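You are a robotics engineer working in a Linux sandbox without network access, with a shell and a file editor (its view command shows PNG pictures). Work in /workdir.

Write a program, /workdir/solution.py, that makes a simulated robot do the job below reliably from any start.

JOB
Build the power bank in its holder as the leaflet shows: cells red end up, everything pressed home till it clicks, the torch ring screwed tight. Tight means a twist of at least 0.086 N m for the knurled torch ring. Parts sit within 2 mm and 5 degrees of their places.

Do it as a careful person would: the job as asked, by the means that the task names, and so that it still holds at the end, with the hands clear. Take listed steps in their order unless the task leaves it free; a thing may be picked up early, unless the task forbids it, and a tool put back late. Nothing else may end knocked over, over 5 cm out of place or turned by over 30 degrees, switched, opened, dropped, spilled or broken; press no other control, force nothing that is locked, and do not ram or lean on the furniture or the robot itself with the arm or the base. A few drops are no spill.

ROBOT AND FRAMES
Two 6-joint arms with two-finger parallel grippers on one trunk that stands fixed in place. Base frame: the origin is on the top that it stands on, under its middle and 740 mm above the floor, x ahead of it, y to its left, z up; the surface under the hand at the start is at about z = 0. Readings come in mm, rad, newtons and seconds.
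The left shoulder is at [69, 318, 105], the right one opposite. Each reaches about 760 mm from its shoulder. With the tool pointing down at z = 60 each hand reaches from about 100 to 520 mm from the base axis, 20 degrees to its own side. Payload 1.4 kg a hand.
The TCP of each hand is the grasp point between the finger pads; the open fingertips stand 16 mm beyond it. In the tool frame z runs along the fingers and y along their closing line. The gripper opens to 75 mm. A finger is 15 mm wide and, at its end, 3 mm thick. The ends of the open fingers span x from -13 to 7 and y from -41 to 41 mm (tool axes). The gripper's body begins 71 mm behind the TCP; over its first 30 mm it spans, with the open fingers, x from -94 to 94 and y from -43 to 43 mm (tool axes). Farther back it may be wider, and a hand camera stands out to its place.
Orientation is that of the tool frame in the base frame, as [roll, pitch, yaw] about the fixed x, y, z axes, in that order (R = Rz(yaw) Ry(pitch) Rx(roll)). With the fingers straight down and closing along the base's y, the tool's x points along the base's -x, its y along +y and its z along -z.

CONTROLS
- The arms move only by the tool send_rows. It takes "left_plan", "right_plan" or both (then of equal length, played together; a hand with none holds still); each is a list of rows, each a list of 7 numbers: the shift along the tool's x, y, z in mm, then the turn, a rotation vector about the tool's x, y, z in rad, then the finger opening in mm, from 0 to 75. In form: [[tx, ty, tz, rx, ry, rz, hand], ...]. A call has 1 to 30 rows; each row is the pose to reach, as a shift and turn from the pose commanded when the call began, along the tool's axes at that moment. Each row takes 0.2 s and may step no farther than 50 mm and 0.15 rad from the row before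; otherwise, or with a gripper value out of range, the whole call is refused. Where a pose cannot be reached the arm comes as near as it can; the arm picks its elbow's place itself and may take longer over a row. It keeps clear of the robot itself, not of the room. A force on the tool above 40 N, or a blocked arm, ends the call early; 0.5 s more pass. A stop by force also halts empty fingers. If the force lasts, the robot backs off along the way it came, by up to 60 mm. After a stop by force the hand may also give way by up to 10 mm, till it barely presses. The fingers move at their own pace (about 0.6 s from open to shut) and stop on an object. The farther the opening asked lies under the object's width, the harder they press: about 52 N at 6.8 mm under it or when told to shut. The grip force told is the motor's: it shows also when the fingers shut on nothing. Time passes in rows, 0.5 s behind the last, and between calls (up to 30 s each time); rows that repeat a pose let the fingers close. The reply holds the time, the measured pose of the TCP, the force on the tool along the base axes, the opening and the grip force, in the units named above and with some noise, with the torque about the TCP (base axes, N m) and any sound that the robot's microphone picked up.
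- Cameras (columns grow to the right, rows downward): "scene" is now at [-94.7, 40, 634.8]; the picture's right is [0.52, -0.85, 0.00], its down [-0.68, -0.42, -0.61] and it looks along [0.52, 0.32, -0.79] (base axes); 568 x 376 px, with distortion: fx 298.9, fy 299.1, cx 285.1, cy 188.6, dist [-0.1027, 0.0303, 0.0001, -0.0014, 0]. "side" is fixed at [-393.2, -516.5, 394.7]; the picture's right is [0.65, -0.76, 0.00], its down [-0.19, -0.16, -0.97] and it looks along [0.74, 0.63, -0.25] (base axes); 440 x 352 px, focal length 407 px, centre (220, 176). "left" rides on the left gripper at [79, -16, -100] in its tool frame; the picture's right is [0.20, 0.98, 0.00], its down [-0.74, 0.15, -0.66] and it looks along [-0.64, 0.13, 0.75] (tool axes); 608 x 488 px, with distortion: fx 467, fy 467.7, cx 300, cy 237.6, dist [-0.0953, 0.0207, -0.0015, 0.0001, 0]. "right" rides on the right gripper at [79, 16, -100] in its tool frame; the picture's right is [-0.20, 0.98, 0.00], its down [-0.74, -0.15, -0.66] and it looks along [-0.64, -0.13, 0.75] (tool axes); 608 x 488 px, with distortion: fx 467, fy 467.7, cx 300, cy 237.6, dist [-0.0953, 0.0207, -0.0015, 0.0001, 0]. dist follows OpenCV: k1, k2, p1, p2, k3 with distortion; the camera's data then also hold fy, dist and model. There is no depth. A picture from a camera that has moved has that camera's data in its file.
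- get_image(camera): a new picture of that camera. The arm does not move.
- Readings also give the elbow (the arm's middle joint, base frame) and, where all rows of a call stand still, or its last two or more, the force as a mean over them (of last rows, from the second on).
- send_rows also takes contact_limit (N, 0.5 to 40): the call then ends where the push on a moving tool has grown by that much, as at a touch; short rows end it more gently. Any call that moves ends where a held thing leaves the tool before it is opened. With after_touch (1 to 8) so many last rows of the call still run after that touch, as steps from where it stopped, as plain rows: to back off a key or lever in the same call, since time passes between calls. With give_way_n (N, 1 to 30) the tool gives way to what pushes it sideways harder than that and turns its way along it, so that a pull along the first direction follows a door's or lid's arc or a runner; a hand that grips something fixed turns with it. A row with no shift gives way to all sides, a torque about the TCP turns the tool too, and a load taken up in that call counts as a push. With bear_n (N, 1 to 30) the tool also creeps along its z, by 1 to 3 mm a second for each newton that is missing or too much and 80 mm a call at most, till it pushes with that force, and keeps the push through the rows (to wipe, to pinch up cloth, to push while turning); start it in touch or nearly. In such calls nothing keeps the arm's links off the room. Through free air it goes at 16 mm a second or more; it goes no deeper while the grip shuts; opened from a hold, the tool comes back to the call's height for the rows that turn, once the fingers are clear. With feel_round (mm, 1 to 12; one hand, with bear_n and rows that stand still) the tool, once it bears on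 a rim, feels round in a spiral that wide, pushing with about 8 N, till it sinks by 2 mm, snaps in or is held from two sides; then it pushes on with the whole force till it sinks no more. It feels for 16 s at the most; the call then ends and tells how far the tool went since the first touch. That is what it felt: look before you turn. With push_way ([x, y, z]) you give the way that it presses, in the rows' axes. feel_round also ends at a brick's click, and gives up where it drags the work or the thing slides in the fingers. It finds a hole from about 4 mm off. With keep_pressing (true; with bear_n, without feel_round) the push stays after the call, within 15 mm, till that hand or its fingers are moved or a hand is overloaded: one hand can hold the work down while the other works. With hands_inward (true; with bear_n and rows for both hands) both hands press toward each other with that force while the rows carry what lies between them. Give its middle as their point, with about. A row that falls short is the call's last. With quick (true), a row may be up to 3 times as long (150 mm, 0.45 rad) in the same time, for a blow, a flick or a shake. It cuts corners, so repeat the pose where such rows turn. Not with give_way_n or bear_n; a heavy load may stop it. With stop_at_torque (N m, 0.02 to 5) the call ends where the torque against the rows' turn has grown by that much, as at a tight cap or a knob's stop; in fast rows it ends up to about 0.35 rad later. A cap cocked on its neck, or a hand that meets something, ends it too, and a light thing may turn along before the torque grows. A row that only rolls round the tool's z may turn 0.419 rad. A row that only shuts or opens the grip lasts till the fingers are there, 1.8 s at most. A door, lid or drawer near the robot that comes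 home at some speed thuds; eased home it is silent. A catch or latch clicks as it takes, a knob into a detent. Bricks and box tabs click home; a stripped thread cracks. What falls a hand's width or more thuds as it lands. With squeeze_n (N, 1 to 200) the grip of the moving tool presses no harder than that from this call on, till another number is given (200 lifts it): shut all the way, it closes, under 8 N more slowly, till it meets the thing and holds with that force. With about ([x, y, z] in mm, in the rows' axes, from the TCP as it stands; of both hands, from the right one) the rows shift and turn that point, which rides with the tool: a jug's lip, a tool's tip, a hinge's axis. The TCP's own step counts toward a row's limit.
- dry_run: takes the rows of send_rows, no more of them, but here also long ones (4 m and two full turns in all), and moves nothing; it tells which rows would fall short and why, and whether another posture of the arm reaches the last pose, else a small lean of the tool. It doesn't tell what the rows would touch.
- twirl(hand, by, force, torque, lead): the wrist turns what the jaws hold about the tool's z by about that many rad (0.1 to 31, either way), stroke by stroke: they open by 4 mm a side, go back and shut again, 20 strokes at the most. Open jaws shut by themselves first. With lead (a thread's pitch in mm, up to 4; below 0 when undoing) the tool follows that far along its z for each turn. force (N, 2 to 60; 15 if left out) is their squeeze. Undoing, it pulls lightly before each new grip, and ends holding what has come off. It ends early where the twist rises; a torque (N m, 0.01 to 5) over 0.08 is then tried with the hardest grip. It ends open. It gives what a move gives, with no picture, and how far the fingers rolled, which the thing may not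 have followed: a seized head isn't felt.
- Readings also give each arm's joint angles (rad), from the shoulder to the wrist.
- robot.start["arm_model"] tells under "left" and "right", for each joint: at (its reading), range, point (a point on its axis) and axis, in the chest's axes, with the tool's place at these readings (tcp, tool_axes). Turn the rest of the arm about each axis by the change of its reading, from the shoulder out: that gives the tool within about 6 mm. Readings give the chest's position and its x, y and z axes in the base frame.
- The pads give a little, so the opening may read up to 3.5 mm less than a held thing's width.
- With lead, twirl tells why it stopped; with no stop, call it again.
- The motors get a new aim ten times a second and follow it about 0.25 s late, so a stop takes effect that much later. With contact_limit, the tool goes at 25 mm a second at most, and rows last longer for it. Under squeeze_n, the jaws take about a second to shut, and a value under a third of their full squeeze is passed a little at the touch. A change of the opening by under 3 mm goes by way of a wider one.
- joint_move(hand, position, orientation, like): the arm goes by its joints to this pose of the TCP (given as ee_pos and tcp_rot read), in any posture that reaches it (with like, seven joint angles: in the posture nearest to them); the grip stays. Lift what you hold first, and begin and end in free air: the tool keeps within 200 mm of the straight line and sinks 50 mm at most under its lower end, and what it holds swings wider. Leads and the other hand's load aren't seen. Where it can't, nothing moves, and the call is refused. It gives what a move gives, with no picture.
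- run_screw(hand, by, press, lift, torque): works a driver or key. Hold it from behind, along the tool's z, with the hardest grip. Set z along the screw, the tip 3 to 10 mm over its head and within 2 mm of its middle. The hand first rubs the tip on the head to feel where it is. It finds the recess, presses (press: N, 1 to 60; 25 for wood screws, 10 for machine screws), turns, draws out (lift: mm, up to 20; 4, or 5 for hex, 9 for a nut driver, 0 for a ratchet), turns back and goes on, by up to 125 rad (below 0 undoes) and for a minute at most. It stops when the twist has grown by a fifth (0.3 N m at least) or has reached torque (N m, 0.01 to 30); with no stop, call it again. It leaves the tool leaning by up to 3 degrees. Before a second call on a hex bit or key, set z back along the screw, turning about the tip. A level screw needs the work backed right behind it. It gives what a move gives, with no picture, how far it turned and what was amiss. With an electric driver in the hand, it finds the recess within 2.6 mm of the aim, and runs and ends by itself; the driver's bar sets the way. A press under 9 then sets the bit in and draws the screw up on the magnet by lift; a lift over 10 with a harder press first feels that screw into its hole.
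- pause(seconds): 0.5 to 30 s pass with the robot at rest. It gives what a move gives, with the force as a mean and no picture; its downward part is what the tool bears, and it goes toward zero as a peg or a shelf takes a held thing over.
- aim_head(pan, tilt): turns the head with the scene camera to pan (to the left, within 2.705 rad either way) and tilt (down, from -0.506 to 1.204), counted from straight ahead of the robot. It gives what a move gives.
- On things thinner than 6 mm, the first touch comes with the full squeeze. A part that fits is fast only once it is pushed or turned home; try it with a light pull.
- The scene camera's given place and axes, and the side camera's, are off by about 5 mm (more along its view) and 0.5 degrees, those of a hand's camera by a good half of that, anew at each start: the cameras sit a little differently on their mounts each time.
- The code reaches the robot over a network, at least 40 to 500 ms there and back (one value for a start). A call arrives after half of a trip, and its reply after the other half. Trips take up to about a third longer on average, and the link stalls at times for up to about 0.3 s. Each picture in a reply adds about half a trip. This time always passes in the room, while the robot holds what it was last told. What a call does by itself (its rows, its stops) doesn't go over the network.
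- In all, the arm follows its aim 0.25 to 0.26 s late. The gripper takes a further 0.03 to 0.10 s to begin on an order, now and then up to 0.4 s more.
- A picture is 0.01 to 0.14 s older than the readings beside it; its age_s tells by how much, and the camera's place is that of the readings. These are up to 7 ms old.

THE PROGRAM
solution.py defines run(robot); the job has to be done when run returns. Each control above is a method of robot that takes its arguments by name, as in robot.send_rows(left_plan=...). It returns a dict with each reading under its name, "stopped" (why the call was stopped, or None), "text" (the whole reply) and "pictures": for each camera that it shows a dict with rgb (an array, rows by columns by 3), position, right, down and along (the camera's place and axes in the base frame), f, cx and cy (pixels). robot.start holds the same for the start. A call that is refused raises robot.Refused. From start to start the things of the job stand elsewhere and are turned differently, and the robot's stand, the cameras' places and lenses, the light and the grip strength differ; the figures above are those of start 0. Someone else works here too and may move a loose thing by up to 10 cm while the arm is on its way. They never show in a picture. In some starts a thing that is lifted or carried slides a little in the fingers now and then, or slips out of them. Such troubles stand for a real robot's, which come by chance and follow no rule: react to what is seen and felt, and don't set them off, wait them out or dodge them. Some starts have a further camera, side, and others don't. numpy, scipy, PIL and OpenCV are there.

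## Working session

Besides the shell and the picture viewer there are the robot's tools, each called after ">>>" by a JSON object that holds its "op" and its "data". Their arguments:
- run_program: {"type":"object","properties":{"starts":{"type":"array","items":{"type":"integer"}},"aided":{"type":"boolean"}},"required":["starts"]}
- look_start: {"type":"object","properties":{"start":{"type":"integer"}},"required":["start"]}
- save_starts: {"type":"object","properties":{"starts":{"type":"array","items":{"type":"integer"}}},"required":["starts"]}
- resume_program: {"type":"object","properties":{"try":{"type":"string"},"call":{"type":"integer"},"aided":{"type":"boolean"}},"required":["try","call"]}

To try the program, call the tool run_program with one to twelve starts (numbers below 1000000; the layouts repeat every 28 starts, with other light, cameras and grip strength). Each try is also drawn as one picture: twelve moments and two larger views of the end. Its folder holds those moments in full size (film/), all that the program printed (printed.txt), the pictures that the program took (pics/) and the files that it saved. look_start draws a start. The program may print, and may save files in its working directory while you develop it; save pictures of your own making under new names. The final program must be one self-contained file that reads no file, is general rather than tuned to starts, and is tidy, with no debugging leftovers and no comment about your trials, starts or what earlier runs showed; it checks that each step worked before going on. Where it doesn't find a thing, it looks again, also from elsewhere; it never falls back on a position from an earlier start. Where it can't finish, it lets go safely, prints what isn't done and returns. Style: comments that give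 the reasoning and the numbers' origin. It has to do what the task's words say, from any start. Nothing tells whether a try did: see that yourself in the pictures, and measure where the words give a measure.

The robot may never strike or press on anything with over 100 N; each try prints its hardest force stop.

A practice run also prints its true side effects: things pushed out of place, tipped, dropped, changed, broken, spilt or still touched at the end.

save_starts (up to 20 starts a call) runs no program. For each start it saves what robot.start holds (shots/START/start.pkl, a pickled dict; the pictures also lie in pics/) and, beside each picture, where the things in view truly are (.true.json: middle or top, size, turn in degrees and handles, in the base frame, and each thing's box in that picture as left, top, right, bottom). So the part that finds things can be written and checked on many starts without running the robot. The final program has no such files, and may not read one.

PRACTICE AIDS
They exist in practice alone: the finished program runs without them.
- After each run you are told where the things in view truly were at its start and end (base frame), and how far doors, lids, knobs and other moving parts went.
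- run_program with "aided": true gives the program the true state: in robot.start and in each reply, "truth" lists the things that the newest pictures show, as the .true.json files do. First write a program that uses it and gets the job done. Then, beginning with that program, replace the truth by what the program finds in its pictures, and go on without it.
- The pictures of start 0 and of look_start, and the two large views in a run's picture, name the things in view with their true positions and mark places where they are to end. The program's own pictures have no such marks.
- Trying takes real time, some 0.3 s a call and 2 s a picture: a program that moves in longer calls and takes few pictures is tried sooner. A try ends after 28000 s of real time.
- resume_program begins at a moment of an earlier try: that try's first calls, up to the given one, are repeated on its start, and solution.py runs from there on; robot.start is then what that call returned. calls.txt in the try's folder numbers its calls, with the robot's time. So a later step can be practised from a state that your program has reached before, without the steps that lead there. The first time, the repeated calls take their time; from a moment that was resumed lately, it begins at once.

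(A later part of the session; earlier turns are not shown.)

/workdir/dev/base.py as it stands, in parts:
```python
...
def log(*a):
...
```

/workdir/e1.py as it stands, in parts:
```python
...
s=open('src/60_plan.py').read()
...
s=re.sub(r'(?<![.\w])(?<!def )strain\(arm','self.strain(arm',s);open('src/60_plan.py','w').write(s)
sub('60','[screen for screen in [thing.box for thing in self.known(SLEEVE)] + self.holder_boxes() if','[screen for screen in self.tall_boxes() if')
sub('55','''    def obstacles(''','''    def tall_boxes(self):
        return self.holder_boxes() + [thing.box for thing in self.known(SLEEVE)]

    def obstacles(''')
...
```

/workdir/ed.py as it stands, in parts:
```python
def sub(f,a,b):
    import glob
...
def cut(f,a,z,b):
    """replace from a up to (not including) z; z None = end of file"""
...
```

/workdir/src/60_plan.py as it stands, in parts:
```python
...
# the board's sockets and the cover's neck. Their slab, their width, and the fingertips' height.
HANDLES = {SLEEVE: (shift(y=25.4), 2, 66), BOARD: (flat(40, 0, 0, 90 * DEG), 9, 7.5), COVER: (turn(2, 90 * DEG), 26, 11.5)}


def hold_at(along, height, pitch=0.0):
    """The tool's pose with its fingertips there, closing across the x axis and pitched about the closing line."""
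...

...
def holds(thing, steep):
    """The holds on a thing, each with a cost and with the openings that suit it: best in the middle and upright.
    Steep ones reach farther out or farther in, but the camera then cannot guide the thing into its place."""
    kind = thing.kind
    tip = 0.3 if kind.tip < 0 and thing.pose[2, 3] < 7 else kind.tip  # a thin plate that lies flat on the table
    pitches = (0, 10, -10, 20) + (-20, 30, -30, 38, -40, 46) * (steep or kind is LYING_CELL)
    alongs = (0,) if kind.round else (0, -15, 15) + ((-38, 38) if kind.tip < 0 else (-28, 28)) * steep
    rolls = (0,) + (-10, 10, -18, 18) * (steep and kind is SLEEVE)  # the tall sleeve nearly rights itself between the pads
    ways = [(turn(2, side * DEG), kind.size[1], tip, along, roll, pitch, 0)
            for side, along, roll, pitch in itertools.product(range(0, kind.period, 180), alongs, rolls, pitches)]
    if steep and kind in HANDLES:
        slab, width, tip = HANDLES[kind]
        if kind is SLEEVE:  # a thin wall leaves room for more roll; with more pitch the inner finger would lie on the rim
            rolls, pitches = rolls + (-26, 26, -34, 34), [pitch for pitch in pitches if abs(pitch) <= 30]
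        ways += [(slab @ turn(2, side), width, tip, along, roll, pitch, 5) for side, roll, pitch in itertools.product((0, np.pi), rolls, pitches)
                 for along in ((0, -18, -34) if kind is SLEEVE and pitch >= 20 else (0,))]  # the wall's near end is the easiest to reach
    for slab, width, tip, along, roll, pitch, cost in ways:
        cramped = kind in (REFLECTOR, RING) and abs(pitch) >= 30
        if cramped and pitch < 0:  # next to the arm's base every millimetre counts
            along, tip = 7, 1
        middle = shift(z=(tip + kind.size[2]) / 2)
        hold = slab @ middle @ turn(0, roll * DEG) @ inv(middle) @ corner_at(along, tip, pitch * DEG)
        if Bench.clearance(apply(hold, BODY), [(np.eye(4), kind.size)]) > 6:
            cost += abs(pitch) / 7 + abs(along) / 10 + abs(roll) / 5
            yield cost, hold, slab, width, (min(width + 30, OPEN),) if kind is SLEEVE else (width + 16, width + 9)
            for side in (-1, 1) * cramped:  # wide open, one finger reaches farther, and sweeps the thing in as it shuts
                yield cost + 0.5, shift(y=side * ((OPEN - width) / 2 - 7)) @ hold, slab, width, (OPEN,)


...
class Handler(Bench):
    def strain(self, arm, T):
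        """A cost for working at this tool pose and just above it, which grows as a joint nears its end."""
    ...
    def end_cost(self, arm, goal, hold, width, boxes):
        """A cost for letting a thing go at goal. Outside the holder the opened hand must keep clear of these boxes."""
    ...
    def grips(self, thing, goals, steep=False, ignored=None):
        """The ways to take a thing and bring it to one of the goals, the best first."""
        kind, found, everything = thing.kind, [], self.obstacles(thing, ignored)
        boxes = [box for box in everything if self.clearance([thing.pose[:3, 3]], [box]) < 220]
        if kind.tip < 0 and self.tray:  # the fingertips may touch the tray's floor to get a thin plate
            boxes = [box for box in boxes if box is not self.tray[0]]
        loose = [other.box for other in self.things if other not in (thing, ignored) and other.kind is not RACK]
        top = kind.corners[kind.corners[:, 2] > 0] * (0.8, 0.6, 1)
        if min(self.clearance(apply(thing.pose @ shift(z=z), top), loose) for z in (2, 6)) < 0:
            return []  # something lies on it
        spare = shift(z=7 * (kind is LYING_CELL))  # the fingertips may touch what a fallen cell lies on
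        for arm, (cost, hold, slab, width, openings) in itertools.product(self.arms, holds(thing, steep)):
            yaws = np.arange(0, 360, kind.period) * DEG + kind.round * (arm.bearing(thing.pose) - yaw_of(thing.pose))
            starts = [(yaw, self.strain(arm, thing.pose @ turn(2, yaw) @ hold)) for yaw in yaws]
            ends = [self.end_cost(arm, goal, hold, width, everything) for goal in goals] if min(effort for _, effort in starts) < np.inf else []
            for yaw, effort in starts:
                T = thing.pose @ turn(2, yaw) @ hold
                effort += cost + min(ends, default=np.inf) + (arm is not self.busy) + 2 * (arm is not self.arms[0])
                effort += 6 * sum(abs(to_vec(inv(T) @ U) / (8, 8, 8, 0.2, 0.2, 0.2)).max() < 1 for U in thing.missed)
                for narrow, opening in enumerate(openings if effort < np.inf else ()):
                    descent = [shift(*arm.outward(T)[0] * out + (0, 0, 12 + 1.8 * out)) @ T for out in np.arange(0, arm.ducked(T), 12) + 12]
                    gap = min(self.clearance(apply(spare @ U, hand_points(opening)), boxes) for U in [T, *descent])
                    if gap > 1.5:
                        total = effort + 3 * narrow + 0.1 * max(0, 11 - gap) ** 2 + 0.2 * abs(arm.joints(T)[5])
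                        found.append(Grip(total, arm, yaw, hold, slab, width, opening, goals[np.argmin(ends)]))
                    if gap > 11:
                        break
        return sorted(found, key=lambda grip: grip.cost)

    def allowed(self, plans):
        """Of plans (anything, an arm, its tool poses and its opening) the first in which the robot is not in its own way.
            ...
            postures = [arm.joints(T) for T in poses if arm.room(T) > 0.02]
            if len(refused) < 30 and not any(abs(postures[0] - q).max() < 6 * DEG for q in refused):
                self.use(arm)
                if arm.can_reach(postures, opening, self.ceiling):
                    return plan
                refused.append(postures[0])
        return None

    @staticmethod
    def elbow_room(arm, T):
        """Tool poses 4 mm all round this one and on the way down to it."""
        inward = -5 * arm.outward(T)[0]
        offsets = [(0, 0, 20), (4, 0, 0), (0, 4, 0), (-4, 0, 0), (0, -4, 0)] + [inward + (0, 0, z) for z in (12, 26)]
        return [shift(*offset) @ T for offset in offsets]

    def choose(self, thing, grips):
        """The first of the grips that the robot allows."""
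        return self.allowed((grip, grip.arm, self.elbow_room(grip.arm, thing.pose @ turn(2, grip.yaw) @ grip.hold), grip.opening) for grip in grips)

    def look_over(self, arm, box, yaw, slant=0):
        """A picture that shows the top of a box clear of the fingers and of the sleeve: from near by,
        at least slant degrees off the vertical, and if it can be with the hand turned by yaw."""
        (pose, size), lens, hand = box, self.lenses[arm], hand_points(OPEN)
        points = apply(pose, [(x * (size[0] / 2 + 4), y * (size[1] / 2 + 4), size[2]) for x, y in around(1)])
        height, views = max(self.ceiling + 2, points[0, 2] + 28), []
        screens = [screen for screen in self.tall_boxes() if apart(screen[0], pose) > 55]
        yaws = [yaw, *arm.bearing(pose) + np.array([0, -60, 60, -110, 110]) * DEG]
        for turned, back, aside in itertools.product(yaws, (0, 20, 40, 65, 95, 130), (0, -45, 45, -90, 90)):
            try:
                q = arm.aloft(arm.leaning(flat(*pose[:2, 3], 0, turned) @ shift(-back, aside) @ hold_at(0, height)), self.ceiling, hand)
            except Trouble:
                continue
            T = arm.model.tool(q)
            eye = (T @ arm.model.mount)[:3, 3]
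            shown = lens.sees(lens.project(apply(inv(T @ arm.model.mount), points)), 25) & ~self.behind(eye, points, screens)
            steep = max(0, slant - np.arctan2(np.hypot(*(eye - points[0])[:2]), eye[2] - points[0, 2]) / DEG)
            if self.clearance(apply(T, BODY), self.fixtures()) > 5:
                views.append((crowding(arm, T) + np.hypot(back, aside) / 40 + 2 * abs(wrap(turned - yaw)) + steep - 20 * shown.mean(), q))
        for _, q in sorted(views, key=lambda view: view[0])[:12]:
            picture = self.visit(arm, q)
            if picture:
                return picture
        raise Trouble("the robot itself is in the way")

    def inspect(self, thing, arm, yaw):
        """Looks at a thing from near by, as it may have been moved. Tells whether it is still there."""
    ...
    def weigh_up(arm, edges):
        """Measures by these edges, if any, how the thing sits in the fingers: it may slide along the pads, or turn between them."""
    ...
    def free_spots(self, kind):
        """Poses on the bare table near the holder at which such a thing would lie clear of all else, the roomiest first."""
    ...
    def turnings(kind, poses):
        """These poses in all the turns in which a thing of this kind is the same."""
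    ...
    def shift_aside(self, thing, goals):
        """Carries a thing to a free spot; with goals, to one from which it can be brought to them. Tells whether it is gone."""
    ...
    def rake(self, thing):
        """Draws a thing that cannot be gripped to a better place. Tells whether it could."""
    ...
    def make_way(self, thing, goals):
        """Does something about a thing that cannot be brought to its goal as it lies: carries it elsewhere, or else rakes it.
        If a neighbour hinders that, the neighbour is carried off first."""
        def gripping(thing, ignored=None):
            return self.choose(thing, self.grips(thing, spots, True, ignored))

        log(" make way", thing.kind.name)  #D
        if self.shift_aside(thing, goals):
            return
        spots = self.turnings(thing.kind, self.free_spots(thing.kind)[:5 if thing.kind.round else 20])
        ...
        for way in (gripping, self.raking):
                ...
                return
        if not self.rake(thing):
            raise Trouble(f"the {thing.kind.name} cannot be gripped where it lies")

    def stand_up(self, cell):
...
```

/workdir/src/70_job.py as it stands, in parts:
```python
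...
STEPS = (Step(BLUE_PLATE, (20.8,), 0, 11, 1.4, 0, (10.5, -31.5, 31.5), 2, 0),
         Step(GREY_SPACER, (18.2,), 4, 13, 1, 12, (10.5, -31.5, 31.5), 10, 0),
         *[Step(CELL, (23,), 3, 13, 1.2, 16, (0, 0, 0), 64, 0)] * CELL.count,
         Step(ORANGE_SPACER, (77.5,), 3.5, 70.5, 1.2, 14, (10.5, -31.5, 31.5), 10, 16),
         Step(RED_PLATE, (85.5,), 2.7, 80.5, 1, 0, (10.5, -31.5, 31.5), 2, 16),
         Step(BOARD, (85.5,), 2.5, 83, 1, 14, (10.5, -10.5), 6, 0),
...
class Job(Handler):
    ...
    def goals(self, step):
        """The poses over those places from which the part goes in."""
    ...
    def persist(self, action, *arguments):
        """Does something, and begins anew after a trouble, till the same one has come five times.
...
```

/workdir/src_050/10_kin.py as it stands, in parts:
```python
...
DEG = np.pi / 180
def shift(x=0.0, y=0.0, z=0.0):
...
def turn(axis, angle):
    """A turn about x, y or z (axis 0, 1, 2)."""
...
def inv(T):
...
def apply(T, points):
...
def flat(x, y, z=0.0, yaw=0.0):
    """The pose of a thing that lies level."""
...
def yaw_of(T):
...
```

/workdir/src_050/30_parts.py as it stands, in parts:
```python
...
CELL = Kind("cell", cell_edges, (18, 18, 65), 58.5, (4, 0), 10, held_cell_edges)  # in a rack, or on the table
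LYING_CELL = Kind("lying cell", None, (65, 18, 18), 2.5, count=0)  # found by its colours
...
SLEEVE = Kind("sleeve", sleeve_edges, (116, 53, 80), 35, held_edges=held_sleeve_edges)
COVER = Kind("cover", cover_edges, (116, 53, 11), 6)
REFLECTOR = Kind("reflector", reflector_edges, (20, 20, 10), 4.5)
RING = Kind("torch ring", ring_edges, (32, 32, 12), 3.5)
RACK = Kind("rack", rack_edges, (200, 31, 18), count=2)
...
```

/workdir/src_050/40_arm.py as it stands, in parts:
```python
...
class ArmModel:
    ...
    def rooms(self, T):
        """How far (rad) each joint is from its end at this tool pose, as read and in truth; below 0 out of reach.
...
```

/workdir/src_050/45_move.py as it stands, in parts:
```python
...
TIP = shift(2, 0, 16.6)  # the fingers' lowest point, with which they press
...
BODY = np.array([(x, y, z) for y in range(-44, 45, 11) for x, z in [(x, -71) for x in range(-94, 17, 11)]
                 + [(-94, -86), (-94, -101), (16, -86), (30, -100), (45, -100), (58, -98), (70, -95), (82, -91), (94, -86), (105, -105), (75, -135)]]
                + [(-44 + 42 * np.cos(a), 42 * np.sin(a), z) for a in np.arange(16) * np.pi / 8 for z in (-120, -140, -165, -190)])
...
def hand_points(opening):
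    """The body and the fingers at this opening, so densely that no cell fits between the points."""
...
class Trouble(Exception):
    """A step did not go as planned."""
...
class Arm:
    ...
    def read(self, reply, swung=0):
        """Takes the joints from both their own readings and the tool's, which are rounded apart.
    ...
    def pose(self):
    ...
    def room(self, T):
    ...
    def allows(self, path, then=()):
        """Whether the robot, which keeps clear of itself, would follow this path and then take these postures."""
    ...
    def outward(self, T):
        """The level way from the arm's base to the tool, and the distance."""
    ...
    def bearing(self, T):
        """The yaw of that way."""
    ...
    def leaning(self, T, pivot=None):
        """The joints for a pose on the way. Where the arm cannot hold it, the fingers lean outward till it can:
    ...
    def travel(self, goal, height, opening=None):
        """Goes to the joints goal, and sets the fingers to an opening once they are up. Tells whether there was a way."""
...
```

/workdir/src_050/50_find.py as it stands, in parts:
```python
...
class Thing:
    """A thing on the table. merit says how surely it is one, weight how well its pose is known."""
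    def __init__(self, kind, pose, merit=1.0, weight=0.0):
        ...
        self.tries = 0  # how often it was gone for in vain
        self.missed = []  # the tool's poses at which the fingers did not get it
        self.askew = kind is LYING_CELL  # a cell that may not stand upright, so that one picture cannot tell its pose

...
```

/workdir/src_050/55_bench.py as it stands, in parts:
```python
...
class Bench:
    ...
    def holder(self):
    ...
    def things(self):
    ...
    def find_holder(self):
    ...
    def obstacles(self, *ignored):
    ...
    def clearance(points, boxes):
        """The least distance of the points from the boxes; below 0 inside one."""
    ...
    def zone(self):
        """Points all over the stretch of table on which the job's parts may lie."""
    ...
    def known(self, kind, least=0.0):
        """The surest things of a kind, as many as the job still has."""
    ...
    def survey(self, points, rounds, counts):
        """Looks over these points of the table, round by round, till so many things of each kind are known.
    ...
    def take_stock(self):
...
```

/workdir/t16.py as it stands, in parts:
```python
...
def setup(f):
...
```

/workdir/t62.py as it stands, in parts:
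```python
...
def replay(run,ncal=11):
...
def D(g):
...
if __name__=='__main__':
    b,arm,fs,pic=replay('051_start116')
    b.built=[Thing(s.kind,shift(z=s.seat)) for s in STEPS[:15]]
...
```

>>> {"op": "run_program", "data": {"starts": [116,117], "aided": true}}

```text
start 116: the program ran to its end; ended at 66 s after 43 calls; force stops 0; side effects: none; picture: runs/052_start116/film.png
truly, at the start (base frame, mm): blue contact plate middle [374.0, 534.0, 13.0], turned -87.0 degrees; red contact plate middle [448.0, 535.0, 13.0], turned -91.0 degrees; torch reflector middle [193.0, 231.0, 5.0], turned 72.0 degrees; grey cell spacer middle [211.0, 442.0, 5.0], turned -180.0 degrees; lithium cell middle [271.0, 221.0, 37.0], turned -90.0 degrees; lithium cell middle [271.0, 181.0, 37.0], turned -43.0 degrees; lithium cell middle [271.0, 141.0, 37.0], turned 4.0 degrees; lithium cell middle [210.0, 102.0, 33.0], turned -76.0 degrees; lithium cell middle [160.0, -7.0, 33.0], turned -154.0 degrees; lithium cell middle [443.0, 230.0, 33.0], turned 151.0 degrees; lithium cell middle [380.0, 195.0, 33.0], turned 151.0 degrees; lithium cell middle [330.0, 115.0, 37.0], turned 98.0 degrees; lithium cell middle [330.0, 75.0, 37.0], turned 145.0 degrees; lithium cell middle [393.0, 49.0, 33.0], turned -32.0 degrees; orange cell spacer middle [436.0, 359.0, 8.0], turned -108.0 degrees; power bank board middle [250.0, 533.0, 7.0], turned 137.0 degrees
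truly, at the end (base frame, mm): blue contact plate middle [374.0, 534.0, 13.0], turned -87.0 degrees; red contact plate middle [448.0, 535.0, 13.0], turned -91.0 degrees; torch reflector middle [193.0, 231.0, 5.0], turned 72.0 degrees; grey cell spacer middle [211.0, 442.0, 5.0], turned -180.0 degrees; lithium cell middle [271.0, 221.0, 37.0], turned -90.0 degrees; lithium cell middle [271.0, 181.0, 37.0], turned -43.0 degrees; lithium cell middle [271.0, 141.0, 37.0], turned 4.0 degrees; lithium cell middle [210.0, 102.0, 33.0], turned -76.0 degrees; lithium cell middle [160.0, -7.0, 33.0], turned -154.0 degrees; lithium cell middle [443.0, 230.0, 33.0], turned 151.0 degrees; lithium cell middle [380.0, 195.0, 33.0], turned 151.0 degrees; lithium cell middle [330.0, 115.0, 37.0], turned 98.0 degrees; lithium cell middle [330.0, 75.0, 37.0], turned 145.0 degrees; lithium cell middle [393.0, 49.0, 33.0], turned -32.0 degrees; orange cell spacer middle [436.0, 359.0, 8.0], turned -108.0 degrees; power bank board middle [250.0, 533.0, 7.0], turned 137.0 degrees

start 117: the program ran to its end; ended at 68 s after 88 calls; force stops 0; side effects: none; picture: runs/052_start117/film.png
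truly, at the start (base frame, mm): blue contact plate middle [362.0, 656.0, 13.0], turned -90.0 degrees; red contact plate middle [436.0, 653.0, 13.0], turned -94.0 degrees; torch reflector middle [406.0, 141.0, 5.0], turned 126.0 degrees; grey cell spacer middle [154.0, 707.0, 5.0], turned -63.0 degrees; lithium cell middle [265.0, 255.0, 37.0], turned -91.0 degrees; lithium cell middle [264.0, 215.0, 37.0], turned -44.0 degrees; lithium cell middle [146.0, 291.0, 33.0], turned -4.0 degrees; lithium cell middle [213.0, 233.0, 33.0], turned 70.0 degrees; lithium cell middle [123.0, 126.0, 33.0], turned 127.0 degrees; lithium cell middle [424.0, 356.0, 33.0], turned -99.0 degrees; lithium cell middle [329.0, 226.0, 37.0], turned 57.0 degrees; lithium cell middle [333.0, 186.0, 37.0], turned 104.0 degrees; lithium cell middle [337.0, 146.0, 37.0], turned 151.0 degrees; lithium cell middle [411.0, 84.0, 33.0], turned -161.0 degrees; orange cell spacer middle [413.0, 245.0, 8.0], turned -86.0 degrees; power bank board middle [519.0, 718.0, 11.0], turned 111.0 degrees
truly, at the end (base frame, mm): blue contact plate middle [362.0, 656.0, 13.0], turned -90.0 degrees; red contact plate middle [436.0, 653.0, 13.0], turned -94.0 degrees; torch reflector middle [406.0, 141.0, 5.0], turned 126.0 degrees; grey cell spacer middle [154.0, 707.0, 5.0], turned -63.0 degrees; lithium cell middle [265.0, 255.0, 37.0], turned -91.0 degrees; lithium cell middle [264.0, 215.0, 37.0], turned -44.0 degrees; lithium cell middle [146.0, 291.0, 33.0], turned -4.0 degrees; lithium cell middle [213.0, 233.0, 33.0], turned 70.0 degrees; lithium cell middle [123.0, 126.0, 33.0], turned 127.0 degrees; lithium cell middle [424.0, 356.0, 33.0], turned -99.0 degrees; lithium cell middle [329.0,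 226.0, 37.0], turned 57.0 degrees; lithium cell middle [333.0, 186.0, 37.0], turned 104.0 degrees; lithium cell middle [337.0, 146.0, 37.0], turned 151.0 degrees; lithium cell middle [411.0, 84.0, 33.0], turned -161.0 degrees; orange cell spacer middle [413.0, 245.0, 8.0], turned -86.0 degrees; power bank board middle [519.0, 718.0, 11.0], turned 111.0 degrees
```

```bash
cd /workdir; for s in 116 117; do sed -n '/^errors/,$p' runs/052_start$s/log.txt | cut -c1-200 | head -56; done
```

```text
errors left [-0.4 -0.  -0.1  0.  -0.6  0.1  0.4  0.3 -0.9 -0.4 -0.2  0.7  0.   0.9  0.8 -0.6 -0.  -0.1 -0.1 -0.3 -0.6 -0.2 -0.5 -0.3 -0.1  1.2 -2.  -0.6  0.4  0.6] [314.28 327.63   0.     0.     0.   
 surveyed [1]
 inspect True [587.04 -13.35   0.92  -0.73   0.15 100.  ] moved [-0.41  3.68  1.49] things 11
 inspect True [586.13 -15.37   1.33  -0.67   0.18  99.2 ] moved [-0.91 -2.01  0.41] things 11
took False
end 43 calls 69 s, cpu 11
errors left [ 0.6  0.2 -0.1  0.1 -0.2 -0.  -0.2  0.1  0.2  0.9 -0.6  0.3  0.4 -0.4  0.3 -1.   0.4 -0.2  0.  -0.1 -0.1 -0.4 -0.3 -0.2 -0.1 -0.   0.8  0.1  1.2  1.1] [316.28 433.51   0.     0.     0.   
 surveyed [1]
 inspect True [143.52 291.02   0.32  -0.94   0.54   0.01] moved [-4.51 -9.05 -3.31] things 2
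yaws [-90, -75, -60, -45, -30, -15, 0, 15, 30, 45, 60, 75, 90]
probe 58.5 0 0 ['xxxxxxxxxxxxx', 'xxxxxxxxxxxxx']
probe 58.5 0 -10 ['xxxxxxxxOxxxx', 'xxxxxxxxxxxxx']
probe 58.5 0 -20 ['xxxxxxxxOxxxx', '  xxxxxOxxx  ']
probe 58.5 0 -30 ['xxxxxxxxOxxxx']
probe 58.5 0 -40 ['xxxxxxxOOxxxx']
probe 58.5 6 0 ['xxxxxxxxOxxxx', 'xxxxxxxxOxxxx']
probe 58.5 6 -10 ['xxxxxxxxOxxxx', 'xxxxxxxxxxxxx']
probe 58.5 6 -20 ['xxxxxxxxOxxxx', ' xxxxxxxxxxx ']
probe 58.5 6 -30 ['xxxxxxxxOOxxx']
probe 58.5 6 -40 ['xxxxxxxOOOxxx']
probe 44 0 0 ['xxxxxxxxxxxxx', 'xxxxxxxxxxxxx']
probe 44 0 -10 ['xxxxxxxxOxxxx', 'xxxxxxxxxxxxx']
probe 44 0 -20 ['xxxxxxxxOxxxx', 'xxxxxxxxxxxxx']
probe 44 0 -30 ['xxxxxxxxOOxxx', 'xxxxxxxxxxxxx']
probe 44 0 -40 ['xxxxxxxxOOxxx', 'xxxx     xxxx']
probe 30 0 0 ['xxxxxxxxxxxxx', 'xxxxxxxxxxxxx']
probe 30 0 -10 ['xxxxxxxxxxxxx', 'xxxxxxxxxxxxx']
probe 30 0 -20 ['xxxxxxxxxOxxx', 'xxxxxxxxOxxxx']
probe 30 0 -30 ['xxxxxxxxOOxxx', 'xxxxxxxxOxxxx']
probe 30 0 -40 ['xxxxxxxxOOxxx', 'xxxxxxxxOxxxx']
[(8, -20, 30), (10, -10, 30), (12, -30, 45), (12, -20, 45), (13, -20, 15), (13, -10, 45), (13, 0, 30), (14, 0, 45)] q [-39.07 -28.01  37.21 -13.73   0.79  38.27]
   # 45 dry_run {'left hand would fall short': "row 7, 12, 13 (row 7: the arm would meet the robot's body; short by 9.0 mm and 0.052 rad; no clear posture reaches the last pose from here; it does with
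   # 46 dry_run {'left hand would fall short': "row 7, 11, 12, 13 (row 7: the arm would meet the robot's body; short by 4.0 mm and 0.0 rad; no clear posture reaches the last pose from here)"}
   # 47 dry_run {'left hand would fall short': "row 6, 7, 8, 9, 10, 11, 12, 13, 14 (row 6: the arm would meet the robot's body; short by 9.0 mm and 0.087 rad; no clear posture reaches the last pose fr
   # 48 dry_run {'left hand would fall short': "row 6, 7, 8, 9, 10, 11, 12, 13, 14, 15 (row 6: the arm would meet the robot's body; short by 10.0 mm and 0.087 rad; no clear posture reaches the last po
   # 49 dry_run {'left hand would fall short': "row 9 (row 9: the arm would meet the robot's body; short by 5.0 mm and 0.0 rad; another posture of the arm reaches the last pose)"}
   # 50 dry_run {'left hand would fall short': "row 6, 7, 8, 9, 10, 11, 12, 13, 14, 15 (row 6: the arm would meet the robot's body; short by 9.0 mm and 0.07 rad; no clear posture reaches the last pose
   # 51 dry_run {'left hand would fall short': "row 10, 11, 12, 13 (row 10: the arm would meet the robot's body; short by 6.0 mm and 0.0 rad; no clear posture reaches the last pose from here; it does 
   # 52 dry_run {'left hand would fall short': "row 9, 10, 11, 12, 13, 14, 15 (row 9: the arm would meet the robot's body; short by 21.0 mm and 0.017 rad; no clear posture reaches the last pose from h
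chosen False
end 52 calls 120 s, cpu 10
```

```bash
cd /workdir && python - <<'EOF'
from ed import *
sub('60','''        if kind is SLEEVE:  # a thin wall leaves room for more roll; with more pitch the inner finger would lie on the rim
            rolls, pitches = rolls + (-26, 26, -34, 34), [pitch for pitch in pitches if abs(pitch) <= 30]
''','''        if kind is SLEEVE:  # a thin wall leaves room for more roll; pitched far back, the inner finger would lie on the rim
            rolls, pitches = rolls + (-26, 26, -34, 34), [pitch for pitch in pitches if pitch >= -30] + [54]
''')
sub('50','''        self.missed = []  #''','''        self.stuck = 0  # how often no way was found to grip it
        self.missed = []  #''')
sub('60','''        if not self.rake(thing):
            raise Trouble(''','''        if not self.rake(thing):
            thing.stuck += 1
            raise Trouble(''')
sub('60','''        for arm, (cost, hold, slab, width, openings) in itertools.product(self.arms, holds(thing, steep)):
            yaws = np.arange(0, 360, kind.period) * DEG + kind.round * (arm.bearing(thing.pose) - yaw_of(thing.pose))
''','''        between = 5 * DEG * max(0, thing.stuck - 1)  # next to an arm's base only a narrow range of the hand's turns may be allowed
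        for arm, (cost, hold, slab, width, openings) in itertools.product(self.arms, holds(thing, steep)):
            yaws = np.arange(0, 360, kind.period) * DEG + kind.round * (arm.bearing(thing.pose) - yaw_of(thing.pose) + between)
''')
cut('60','''    @staticmethod
    def elbow_room(''','''    def look_over(''','''    @staticmethod
    def elbow_room(arm, T, share=1.0):
        """Tool poses 4 mm all round this one and on the way down to it, or a share of that."""
        inward = -5 * arm.outward(T)[0]
        offsets = [(4, 0, 0), (0, 4, 0), (-4, 0, 0), (0, -4, 0)] + [inward + (0, 0, z) for z in (12, 26)]
        return [shift(z=14 + 6 * share) @ T] + [shift(*offset) @ T for offset in share * np.array(offsets)]

    def choose(self, thing, grips):
        """The first of the grips that the robot allows. Where there was none before, it does with less room to spare."""
        return self.allowed((grip, grip.arm, self.elbow_room(grip.arm, thing.pose @ turn(2, grip.yaw) @ grip.hold, 0.25 if thing.stuck else 1), grip.opening)
                            for grip in grips)

''')
EOF
sed -n '/def elbow_room/,/def look_over/p' src/60_plan.py | head -16
cat > dev/fx.py <<'EOF'
CAP=300
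def main(robot):
    j=Job(robot);j.find_holder();arm=j.arms[0];z=j.zone()
    if j.holder[1,3]>400:
        j.survey(z[np.hypot(z[:,0]-170,z[:,1]-270)<60],2,{CELL:3})
        j.built=[Thing(s.kind,shift(z=s.seat),merit=0) for s in STEPS[:2]]
        th=min(j.known(CELL),key=lambda t:arm.outward(t.pose)[1]);old=j.known;th.stuck=1
        j.known=lambda kind,least=0.0:[t for t in old(kind,least) if kind not in (CELL,LYING_CELL) or t is th]
        al=j.allowed;j.allowed=lambda plans: al(itertools.islice(plans,6))
        j.persist(j.fetch,CELL,j.goals(STEPS[2]));log('GOT IT',th.stuck)
        j.travel(arm,arm.leaning(shift(z=60)@j.goals(STEPS[2])[0]@inv(arm.held)));j.weigh_up(arm,CELL.held_edges)
    else:
        j.take_stock();th=j.known(SLEEVE)[0]
        j.inspect(th,arm,arm.bearing(th.pose));oh=holds
        globals()['holds']=lambda t,s:[h for h in oh(t,s) if not s or h[3]<5 and (inv(h[2])@h[1]@TIP)[0,3]<-10 and (inv(h[2])@h[1])[0,2]>0.7]
        log('shifted',j.shift_aside(th,j.goals(STEPS[15])));j.inspect(th,arm,arm.bearing(th.pose))
EOF
./mk.sh dev/fx.py; cat > t63.py <<'EOF'
from t62 import *
b,arm,fs,pic=replay('051_start116',10)
b0=setup('runs/046_start88/things.pkl');b.tray=b0.tray;b.seen=[t for t in b0.seen if t.kind in (RACK,SLEEVE,COVER,RING,REFLECTOR)]
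b.built=[Thing(s.kind,shift(z=s.seat)) for s in STEPS[:15]];th=b.known(SLEEVE)[0]
spots=b.turnings(th.kind,b.free_spots(th.kind)[:20])
for x,y,a in ((583,-15,100),(646,3,96),(656,-3,98),(675,-10,98),(646,3,60),(646,3,150)):
    th.pose=flat(x,y,0,a*DEG);t=time.time();g=b.grips(th,spots,True);print(x,y,a,len(g),[D(k) for k in g[:4]],round(time.time()-t,1))
EOF
timeout 100 python t63.py 2>&1 | tail -7 | cut -c1-300
```

```text
    def elbow_room(arm, T, share=1.0):
        """Tool poses 4 mm all round this one and on the way down to it, or a share of that."""
        inward = -5 * arm.outward(T)[0]
        offsets = [(4, 0, 0), (0, 4, 0), (-4, 0, 0), (0, -4, 0)] + [inward + (0, 0, z) for z in (12, 26)]
        return [shift(z=14 + 6 * share) @ T] + [shift(*offset) @ T for offset in share * np.array(offsets)]

    def choose(self, thing, grips):
        """The first of the grips that the robot allows. Where there was none before, it does with less room to spare."""
        return self.allowed((grip, grip.arm, self.elbow_room(grip.arm, thing.pose @ turn(2, grip.yaw) @ grip.hold, 0.25 if thing.stuck else 1), grip.opening)
                            for grip in grips)

    def look_over(self, arm, box, yaw, slant=0):
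/041_left.png True [-0.4  0.1 -0.1 -0.2 -0.3 -0.  -0.   0.1 -1.  -0.4 -0.2  0.8 -0.4  0.8  0.7 -0.6  0.2 -0.3 -0.2 -0.4 -0.5 -0.2 -0.5 -0.3 -0.1  1.2 -2.  -0.6  0.4  0.6]
583 -15 100 41 [(15.2, 2, 3, 39, 14), (15.3, 2, 4, 33, 22), (15.9, 2, 3, 41, 20), (16.0, 2, -15, 39, 14)] 1.2
646 3 96 1 [(22.9, 2, -8, -24, -32)] 0.5
656 -3 98 0 [] 0.3
675 -10 98 0 [] 0.2
646 3 60 0 [] 0.2
646 3 150 24 [(16.6, 2, -15, 54, 0), (17.3, 2, -15, 54, -6), (17.7, 2, -15, 54, 0), (18.7, 2, -15, 54, 6)] 0.7
```

```bash
cd /workdir && cat > t64.py <<'EOF'
from t62 import *
b,arm,fs,pic=replay('051_start116',10)
b0=setup('runs/046_start88/things.pkl');b.tray=b0.tray;b.seen=[t for t in b0.seen if t.kind in (RACK,SLEEVE,COVER,RING,REFLECTOR)]
b.built=[Thing(s.kind,shift(z=s.seat)) for s in STEPS[:15]];th=b.known(SLEEVE)[0]
spots=b.turnings(th.kind,b.free_spots(th.kind)[:20]);th.pose=flat(650,0,0,97*DEG);o=[]
for c,h,s,w,*_ in holds(th,True):
    for y in (0,np.pi):
      T=th.pose@turn(2,y)@h;g=inv(s)@h
      o.append((round(arm.room(T),2),round(arm.room(shift(z=15)@T),2),round(arm.room(shift(*8*arm.outward(T)[0])@shift(z=15)@T),2),'w',w,'c',round(c,1),round((g@TIP)[0,3]),round(np.arctan2(g[0,2],-g[2,2])/DEG),round(np.arcsin(g[1,2])/DEG),'j',arm.model.rooms(T).argmin(),'body',apply(T,BODY)[:,2].min().round(),'gap',b.clearance(apply(T,hand_points(w+30)),b.obstacles(th)).round(1),'end',np.round(min(b.end_cost(arm,g,h,w,b.obstacles(th)) for g in spots),1) if arm.room(T)>-0.2 else 0))
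for l in sorted(o,reverse=True)[:12]: print(*l)
print(sorted({(round(np.arctan2((inv(s)@h)[0,2],np.hypot(*(inv(s)@h)[1:3,2]))/DEG),round(np.arctan2((inv(s)@h)[1,2],-h[2,2])/DEG)) for c,h,s,w,*_ in holds(th,True) if w<5 and (inv(s)@h)[0,2]>0.4}))
for tilt in (20,30,40,50,60,70):
    print(tilt,max(r for r in range(450,760,4) if b.strain(arm,shift(60,300)@turn(2,-0.5)@shift(r)@hold_at(0,66,tilt*DEG))<np.inf or r==450),end='; ')
EOF
timeout 100 python t64.py 2>&1 | tail -14 | cut -c1-600
```

```text
0.66 0.62 0.56 w 2 c 22.9 -31 59 19 j 2 body 33.0 gap -49.1 end inf
0.61 0.57 0.5 w 2 c 21.3 -15 59 19 j 2 body 33.0 gap -46.8 end inf
0.58 0.54 0.47 w 2 c 21.8 -31 51 23 j 2 body 49.0 gap -35.8 end inf
0.55 0.51 0.43 w 2 c 19.5 3 59 19 j 2 body 33.0 gap -37.6 end 5.2
0.52 0.48 0.4 w 2 c 20.2 -15 51 23 j 2 body 49.0 gap -32.9 end 2.1
0.47 0.42 0.33 w 2 c 20.6 -31 43 26 j 2 body 64.0 gap -22.8 end inf
0.45 0.4 0.31 w 2 c 21.3 -31 57 15 j 2 body 37.0 gap -49.9 end inf
0.44 0.39 0.3 w 2 c 18.4 3 51 23 j 2 body 49.0 gap -33.5 end 1.0
0.39 0.33 0.23 w 2 c 19.7 -15 57 15 j 2 body 37.0 gap -49.2 end 6.5
0.39 0.33 0.23 w 2 c 19.0 -15 43 26 j 2 body 64.0 gap -24.7 end 2.0
0.32 0.25 0.12 w 2 c 20.2 -31 49 18 j 2 body 54.0 gap -39.9 end 2.4
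0.31 0.24 0.12 w 2 c 17.9 3 57 15 j 2 body 37.0 gap -37.8 end 4.7
[(30, -34), (30, -26), (30, -18), (30, -10), (30, 0), (30, 10), (30, 18), (30, 26), (30, 34), (38, -34), (38, -26), (38, -18), (38, -10), (38, 0), (38, 10), (38, 18), (38, 26), (38, 34), (46, -34), (46, -26), (46, -18), (46, -10), (46, 0), (46, 10), (46, 18), (46, 26), (46, 34), (54, -34), (54, -26), (54, -18), (54, -10), (54, 0), (54, 10), (54, 18), (54, 26), (54, 34)]
20 490; 30 538; 40 590; 50 638; 60 678; 70 714; 
```

```bash
cd /workdir && python - <<'EOF'
from ed import *
cut('60','''        if kind is SLEEVE:  # a thin wall''','''    for slab, width, tip, along, roll, pitch, cost in ways:''','''        if kind is SLEEVE:  # a thin wall leaves room for more roll; pitched far back, the inner finger would lie on the rim
            rolls, pitches = rolls + (-26, 26, -34, 34), [pitch for pitch in pitches if abs(pitch) <= 30]
            # Last resorts at the very end of the arm's reach: leaning far out, at a long wall's near end or at an end wall.
            ways += [(wall @ turn(2, side), width, tip, along, roll, pitch, 10) for wall, along in ((slab, 0), (slab, -25), (END_WALL, 4))
                     for side, roll, pitch in itertools.product((0, np.pi), rolls, (36, 45, 54))]
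        ways += [(slab @ turn(2, side), width, tip, 0, roll, pitch, 5) for side, roll, pitch in itertools.product((0, np.pi), rolls, pitches)]
''')
sub('60','''COVER: (turn(2, 90 * DEG), 26, 11.5)}
''','''COVER: (turn(2, 90 * DEG), 26, 11.5)}
END_WALL = flat(56.9, 0, 0, 90 * DEG)  # of the sleeve
''')
s=open('dev/fx.py').read().replace("h[3]<5 and (inv(h[2])@h[1]@TIP)[0,3]<-10 and (inv(h[2])@h[1])[0,2]>0.7","h[3]<5 and h[2][0,3]>50 and (inv(h[2])@h[1])[0,2]>0.75 and abs((inv(h[2])@h[1])[1,2])>0.14");open('dev/fx.py','w').write(s)
EOF
./mk.sh dev/fx.py; sed -n '/if steep and kind in HANDLES/,/cramped = /p' src/60_plan.py; sed -i 's/print(x,y,a,len(g),\[D(k) for k in g\[:4\]\]/print(x,y,a,len(g),[(int(k.slab[0,3]),*D(k)) for k in g[:4]]/' t63.py; timeout 100 python t63.py 2>&1 | tail -6 | cut -c1-300
```

```text
    if steep and kind in HANDLES:
        slab, width, tip = HANDLES[kind]
        if kind is SLEEVE:  # a thin wall leaves room for more roll; pitched far back, the inner finger would lie on the rim
            rolls, pitches = rolls + (-26, 26, -34, 34), [pitch for pitch in pitches if abs(pitch) <= 30]
            # Last resorts at the very end of the arm's reach: leaning far out, at a long wall's near end or at an end wall.
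            ways += [(wall @ turn(2, side), width, tip, along, roll, pitch, 10) for wall, along in ((slab, 0), (slab, -25), (END_WALL, 4))
                     for side, roll, pitch in itertools.product((0, np.pi), rolls, (36, 45, 54))]
        ways += [(slab @ turn(2, side), width, tip, 0, roll, pitch, 5) for side, roll, pitch in itertools.product((0, np.pi), rolls, pitches)]
    for slab, width, tip, along, roll, pitch, cost in ways:
        cramped = kind in (REFLECTOR, RING) and abs(pitch) >= 30
583 -15 100 41 [(0, 15.3, 2, 4, 33, 22), (0, 17.5, 2, 2, 24, 32), (56, 17.9, 2, 7, 45, 0), (56, 18.2, 2, 7, 54, 0)] 1.6
646 3 96 1 [(0, 22.9, 2, -8, -24, -32)] 0.7
656 -3 98 1 [(56, 26.9, 2, 7, 54, -6)] 0.5
675 -10 98 0 [] 0.3
646 3 60 1 [(56, 26.2, 2, 7, 59, 19)] 0.2
646 3 150 15 [(0, 22.6, 2, -22, 54, 0), (56, 22.9, 2, 8, 41, -27), (0, 23.3, 2, -22, 54, -6), (0, 23.6, 2, -22, 54, 0)] 0.5
```

>>> {"op": "run_program", "data": {"starts": [116,117,33,88], "aided": true}}

```text
start 116: the program ran to its end; ended at 172 s after 106 calls; force stops 0; side effects: none; picture: runs/053_start116/film.png
truly, at the start (base frame, mm): blue contact plate middle [374.0, 534.0, 13.0], turned -87.0 degrees; red contact plate middle [448.0, 535.0, 13.0], turned -91.0 degrees; torch reflector middle [193.0, 231.0, 5.0], turned 72.0 degrees; grey cell spacer middle [211.0, 442.0, 5.0], turned -180.0 degrees; lithium cell middle [271.0, 221.0, 37.0], turned -90.0 degrees; lithium cell middle [271.0, 181.0, 37.0], turned -43.0 degrees; lithium cell middle [271.0, 141.0, 37.0], turned 4.0 degrees; lithium cell middle [210.0, 102.0, 33.0], turned -76.0 degrees; lithium cell middle [160.0, -7.0, 33.0], turned -154.0 degrees; lithium cell middle [443.0, 230.0, 33.0],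 turned 151.0 degrees; lithium cell middle [380.0, 195.0, 33.0], turned 151.0 degrees; lithium cell middle [330.0, 115.0, 37.0], turned 98.0 degrees; lithium cell middle [330.0, 75.0, 37.0], turned 145.0 degrees; lithium cell middle [393.0, 49.0, 33.0], turned -32.0 degrees; orange cell spacer middle [436.0, 359.0, 8.0], turned -108.0 degrees; power bank board middle [250.0, 533.0, 7.0], turned 137.0 degrees
truly, at the end (base frame, mm): blue contact plate middle [374.0, 534.0, 13.0], turned -87.0 degrees; red contact plate middle [448.0, 535.0, 13.0], turned -91.0 degrees; torch reflector middle [193.0, 231.0, 5.0], turned 72.0 degrees; grey cell spacer middle [211.0, 442.0, 5.0], turned -180.0 degrees; lithium cell middle [271.0, 221.0, 37.0], turned -90.0 degrees; lithium cell middle [271.0, 181.0, 37.0], turned -43.0 degrees; lithium cell middle [271.0, 141.0, 37.0], turned 4.0 degrees; lithium cell middle [210.0, 102.0, 33.0], turned -76.0 degrees; lithium cell middle [160.0, -7.0, 33.0], turned -154.0 degrees; lithium cell middle [443.0, 230.0, 33.0], turned 151.0 degrees; lithium cell middle [380.0, 195.0, 33.0], turned 151.0 degrees; lithium cell middle [330.0, 115.0, 37.0], turned 98.0 degrees; lithium cell middle [330.0, 75.0, 37.0], turned 145.0 degrees; lithium cell middle [393.0, 49.0, 33.0], turned -32.0 degrees; orange cell spacer middle [436.0, 359.0, 8.0], turned -108.0 degrees; power bank board middle [250.0, 533.0, 7.0], turned 137.0 degrees

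start 117: the program ran to its end; ended at 77 s after 59 calls; force stops 0; side effects: pb cell2 is still touched; picture: runs/053_start117/film.png
truly, at the start (base frame, mm): blue contact plate middle [362.0, 656.0, 13.0], turned -90.0 degrees; red contact plate middle [436.0, 653.0, 13.0], turned -94.0 degrees; torch reflector middle [406.0, 141.0, 5.0], turned 126.0 degrees; grey cell spacer middle [154.0, 707.0, 5.0], turned -63.0 degrees; lithium cell middle [265.0, 255.0, 37.0], turned -91.0 degrees; lithium cell middle [264.0, 215.0, 37.0], turned -44.0 degrees; lithium cell middle [146.0, 291.0, 33.0], turned -4.0 degrees; lithium cell middle [213.0, 233.0, 33.0], turned 70.0 degrees; lithium cell middle [123.0, 126.0, 33.0], turned 127.0 degrees; lithium cell middle [424.0, 356.0, 33.0], turned -99.0 degrees; lithium cell middle [329.0, 226.0, 37.0], turned 57.0 degrees; lithium cell middle [333.0, 186.0, 37.0], turned 104.0 degrees; lithium cell middle [337.0, 146.0, 37.0], turned 151.0 degrees; lithium cell middle [411.0, 84.0, 33.0], turned -161.0 degrees; orange cell spacer middle [413.0, 245.0, 8.0], turned -86.0 degrees; power bank board middle [519.0, 718.0, 11.0], turned 111.0 degrees
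truly, at the end (base frame, mm): blue contact plate middle [362.0, 656.0, 13.0], turned -90.0 degrees; red contact plate middle [436.0, 653.0, 13.0], turned -94.0 degrees; torch reflector middle [406.0, 141.0, 5.0], turned 126.0 degrees; grey cell spacer middle [154.0, 707.0, 5.0], turned -63.0 degrees; lithium cell middle [265.0, 255.0, 37.0], turned -91.0 degrees; lithium cell middle [264.0, 215.0, 37.0], turned -44.0 degrees; lithium cell middle [330.0, 478.0, 115.0], turned 62.0 degrees; lithium cell middle [213.0, 233.0, 33.0], turned 70.0 degrees; lithium cell middle [123.0, 126.0, 33.0], turned 127.0 degrees; lithium cell middle [424.0, 356.0, 33.0], turned -99.0 degrees; lithium cell middle [329.0, 226.0, 37.0], turned 57.0 degrees; lithium cell middle [333.0, 186.0, 37.0], turned 104.0 degrees; lithium cell middle [337.0, 146.0, 37.0], turned 151.0 degrees; lithium cell middle [411.0, 84.0, 33.0], turned -161.0 degrees; orange cell spacer middle [413.0, 245.0, 8.0], turned -86.0 degrees; power bank board middle [519.0, 718.0, 11.0], turned 111.0 degrees

start 33: the program ran to its end; ended at 80 s after 53 calls; force stops 0; side effects: pb cell2 is still touched; picture: runs/053_start33/film.png
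truly, at the start (base frame, mm): blue contact plate middle [362.0, 656.0, 13.0], turned -90.0 degrees; red contact plate middle [436.0, 653.0, 13.0], turned -94.0 degrees; torch reflector middle [406.0, 141.0, 5.0], turned 126.0 degrees; grey cell spacer middle [154.0, 707.0, 5.0], turned -63.0 degrees; lithium cell middle [265.0, 255.0, 37.0], turned -91.0 degrees; lithium cell middle [264.0, 215.0, 37.0], turned -44.0 degrees; lithium cell middle [146.0, 291.0, 33.0], turned -4.0 degrees; lithium cell middle [213.0, 233.0, 33.0], turned 70.0 degrees; lithium cell middle [123.0, 126.0, 33.0], turned 127.0 degrees; lithium cell middle [424.0, 356.0, 33.0], turned -99.0 degrees; lithium cell middle [329.0, 226.0, 37.0], turned 57.0 degrees; lithium cell middle [333.0, 186.0, 37.0], turned 104.0 degrees; lithium cell middle [337.0, 146.0, 37.0], turned 151.0 degrees; lithium cell middle [411.0, 84.0, 33.0], turned -161.0 degrees; orange cell spacer middle [413.0, 245.0, 8.0], turned -86.0 degrees; power bank board middle [519.0, 718.0, 11.0], turned 111.0 degrees
truly, at the end (base frame, mm): blue contact plate middle [362.0, 656.0, 13.0], turned -90.0 degrees; red contact plate middle [436.0, 653.0, 13.0], turned -94.0 degrees; torch reflector middle [406.0, 141.0, 5.0], turned 126.0 degrees; grey cell spacer middle [154.0, 707.0, 5.0], turned -63.0 degrees; lithium cell middle [265.0, 255.0, 37.0], turned -91.0 degrees; lithium cell middle [264.0, 215.0, 37.0], turned -44.0 degrees; lithium cell middle [328.0, 477.0, 115.0], turned 64.0 degrees; lithium cell middle [213.0, 233.0, 33.0], turned 70.0 degrees; lithium cell middle [123.0, 126.0, 33.0], turned 127.0 degrees; lithium cell middle [424.0, 356.0, 33.0], turned -99.0 degrees; lithium cell middle [329.0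, 226.0, 37.0], turned 57.0 degrees; lithium cell middle [333.0, 186.0, 37.0], turned 104.0 degrees; lithium cell middle [337.0, 146.0, 37.0], turned 151.0 degrees; lithium cell middle [411.0, 84.0, 33.0], turned -161.0 degrees; orange cell spacer middle [413.0, 245.0, 8.0], turned -86.0 degrees; power bank board middle [519.0, 718.0, 11.0], turned 111.0 degrees

start 88: the program ran to its end; ended at 228 s after 133 calls; force stops 0; side effects: none; picture: runs/053_start88/film.png
truly, at the start (base frame, mm): blue contact plate middle [374.0, 534.0, 13.0], turned -87.0 degrees; red contact plate middle [448.0, 535.0, 13.0], turned -91.0 degrees; torch reflector middle [193.0, 231.0, 5.0], turned 72.0 degrees; grey cell spacer middle [211.0, 442.0, 5.0], turned -180.0 degrees; lithium cell middle [271.0, 221.0, 37.0], turned -90.0 degrees; lithium cell middle [271.0, 181.0, 37.0], turned -43.0 degrees; lithium cell middle [271.0, 141.0, 37.0], turned 4.0 degrees; lithium cell middle [210.0, 102.0, 33.0], turned -76.0 degrees; lithium cell middle [160.0, -7.0, 33.0], turned -154.0 degrees; lithium cell middle [443.0, 230.0, 33.0], turned 151.0 degrees; lithium cell middle [380.0, 195.0, 33.0], turned 151.0 degrees; lithium cell middle [330.0, 115.0, 37.0], turned 98.0 degrees; lithium cell middle [330.0, 75.0, 37.0], turned 145.0 degrees; lithium cell middle [393.0, 49.0, 33.0], turned -32.0 degrees; orange cell spacer middle [436.0, 359.0, 8.0], turned -108.0 degrees; power bank board middle [250.0, 533.0, 7.0], turned 137.0 degrees
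truly, at the end (base frame, mm): blue contact plate middle [374.0, 534.0, 13.0], turned -87.0 degrees; red contact plate middle [448.0, 535.0, 13.0], turned -91.0 degrees; torch reflector middle [193.0, 231.0, 5.0], turned 72.0 degrees; grey cell spacer middle [211.0, 442.0, 5.0], turned -180.0 degrees; lithium cell middle [271.0, 221.0, 37.0], turned -90.0 degrees; lithium cell middle [271.0, 181.0, 37.0], turned -43.0 degrees; lithium cell middle [271.0, 141.0, 37.0], turned 4.0 degrees; lithium cell middle [210.0, 102.0, 33.0], turned -76.0 degrees; lithium cell middle [160.0, -7.0, 33.0], turned -154.0 degrees; lithium cell middle [443.0, 230.0, 33.0], turned 151.0 degrees; lithium cell middle [380.0, 195.0, 33.0], turned 151.0 degrees; lithium cell middle [330.0, 115.0, 37.0], turned 98.0 degrees; lithium cell middle [330.0, 75.0, 37.0], turned 145.0 degrees; lithium cell middle [393.0, 49.0, 33.0], turned -32.0 degrees; orange cell spacer middle [436.0, 359.0, 8.0], turned -108.0 degrees; power bank board middle [250.0, 533.0, 7.0], turned 137.0 degrees
```

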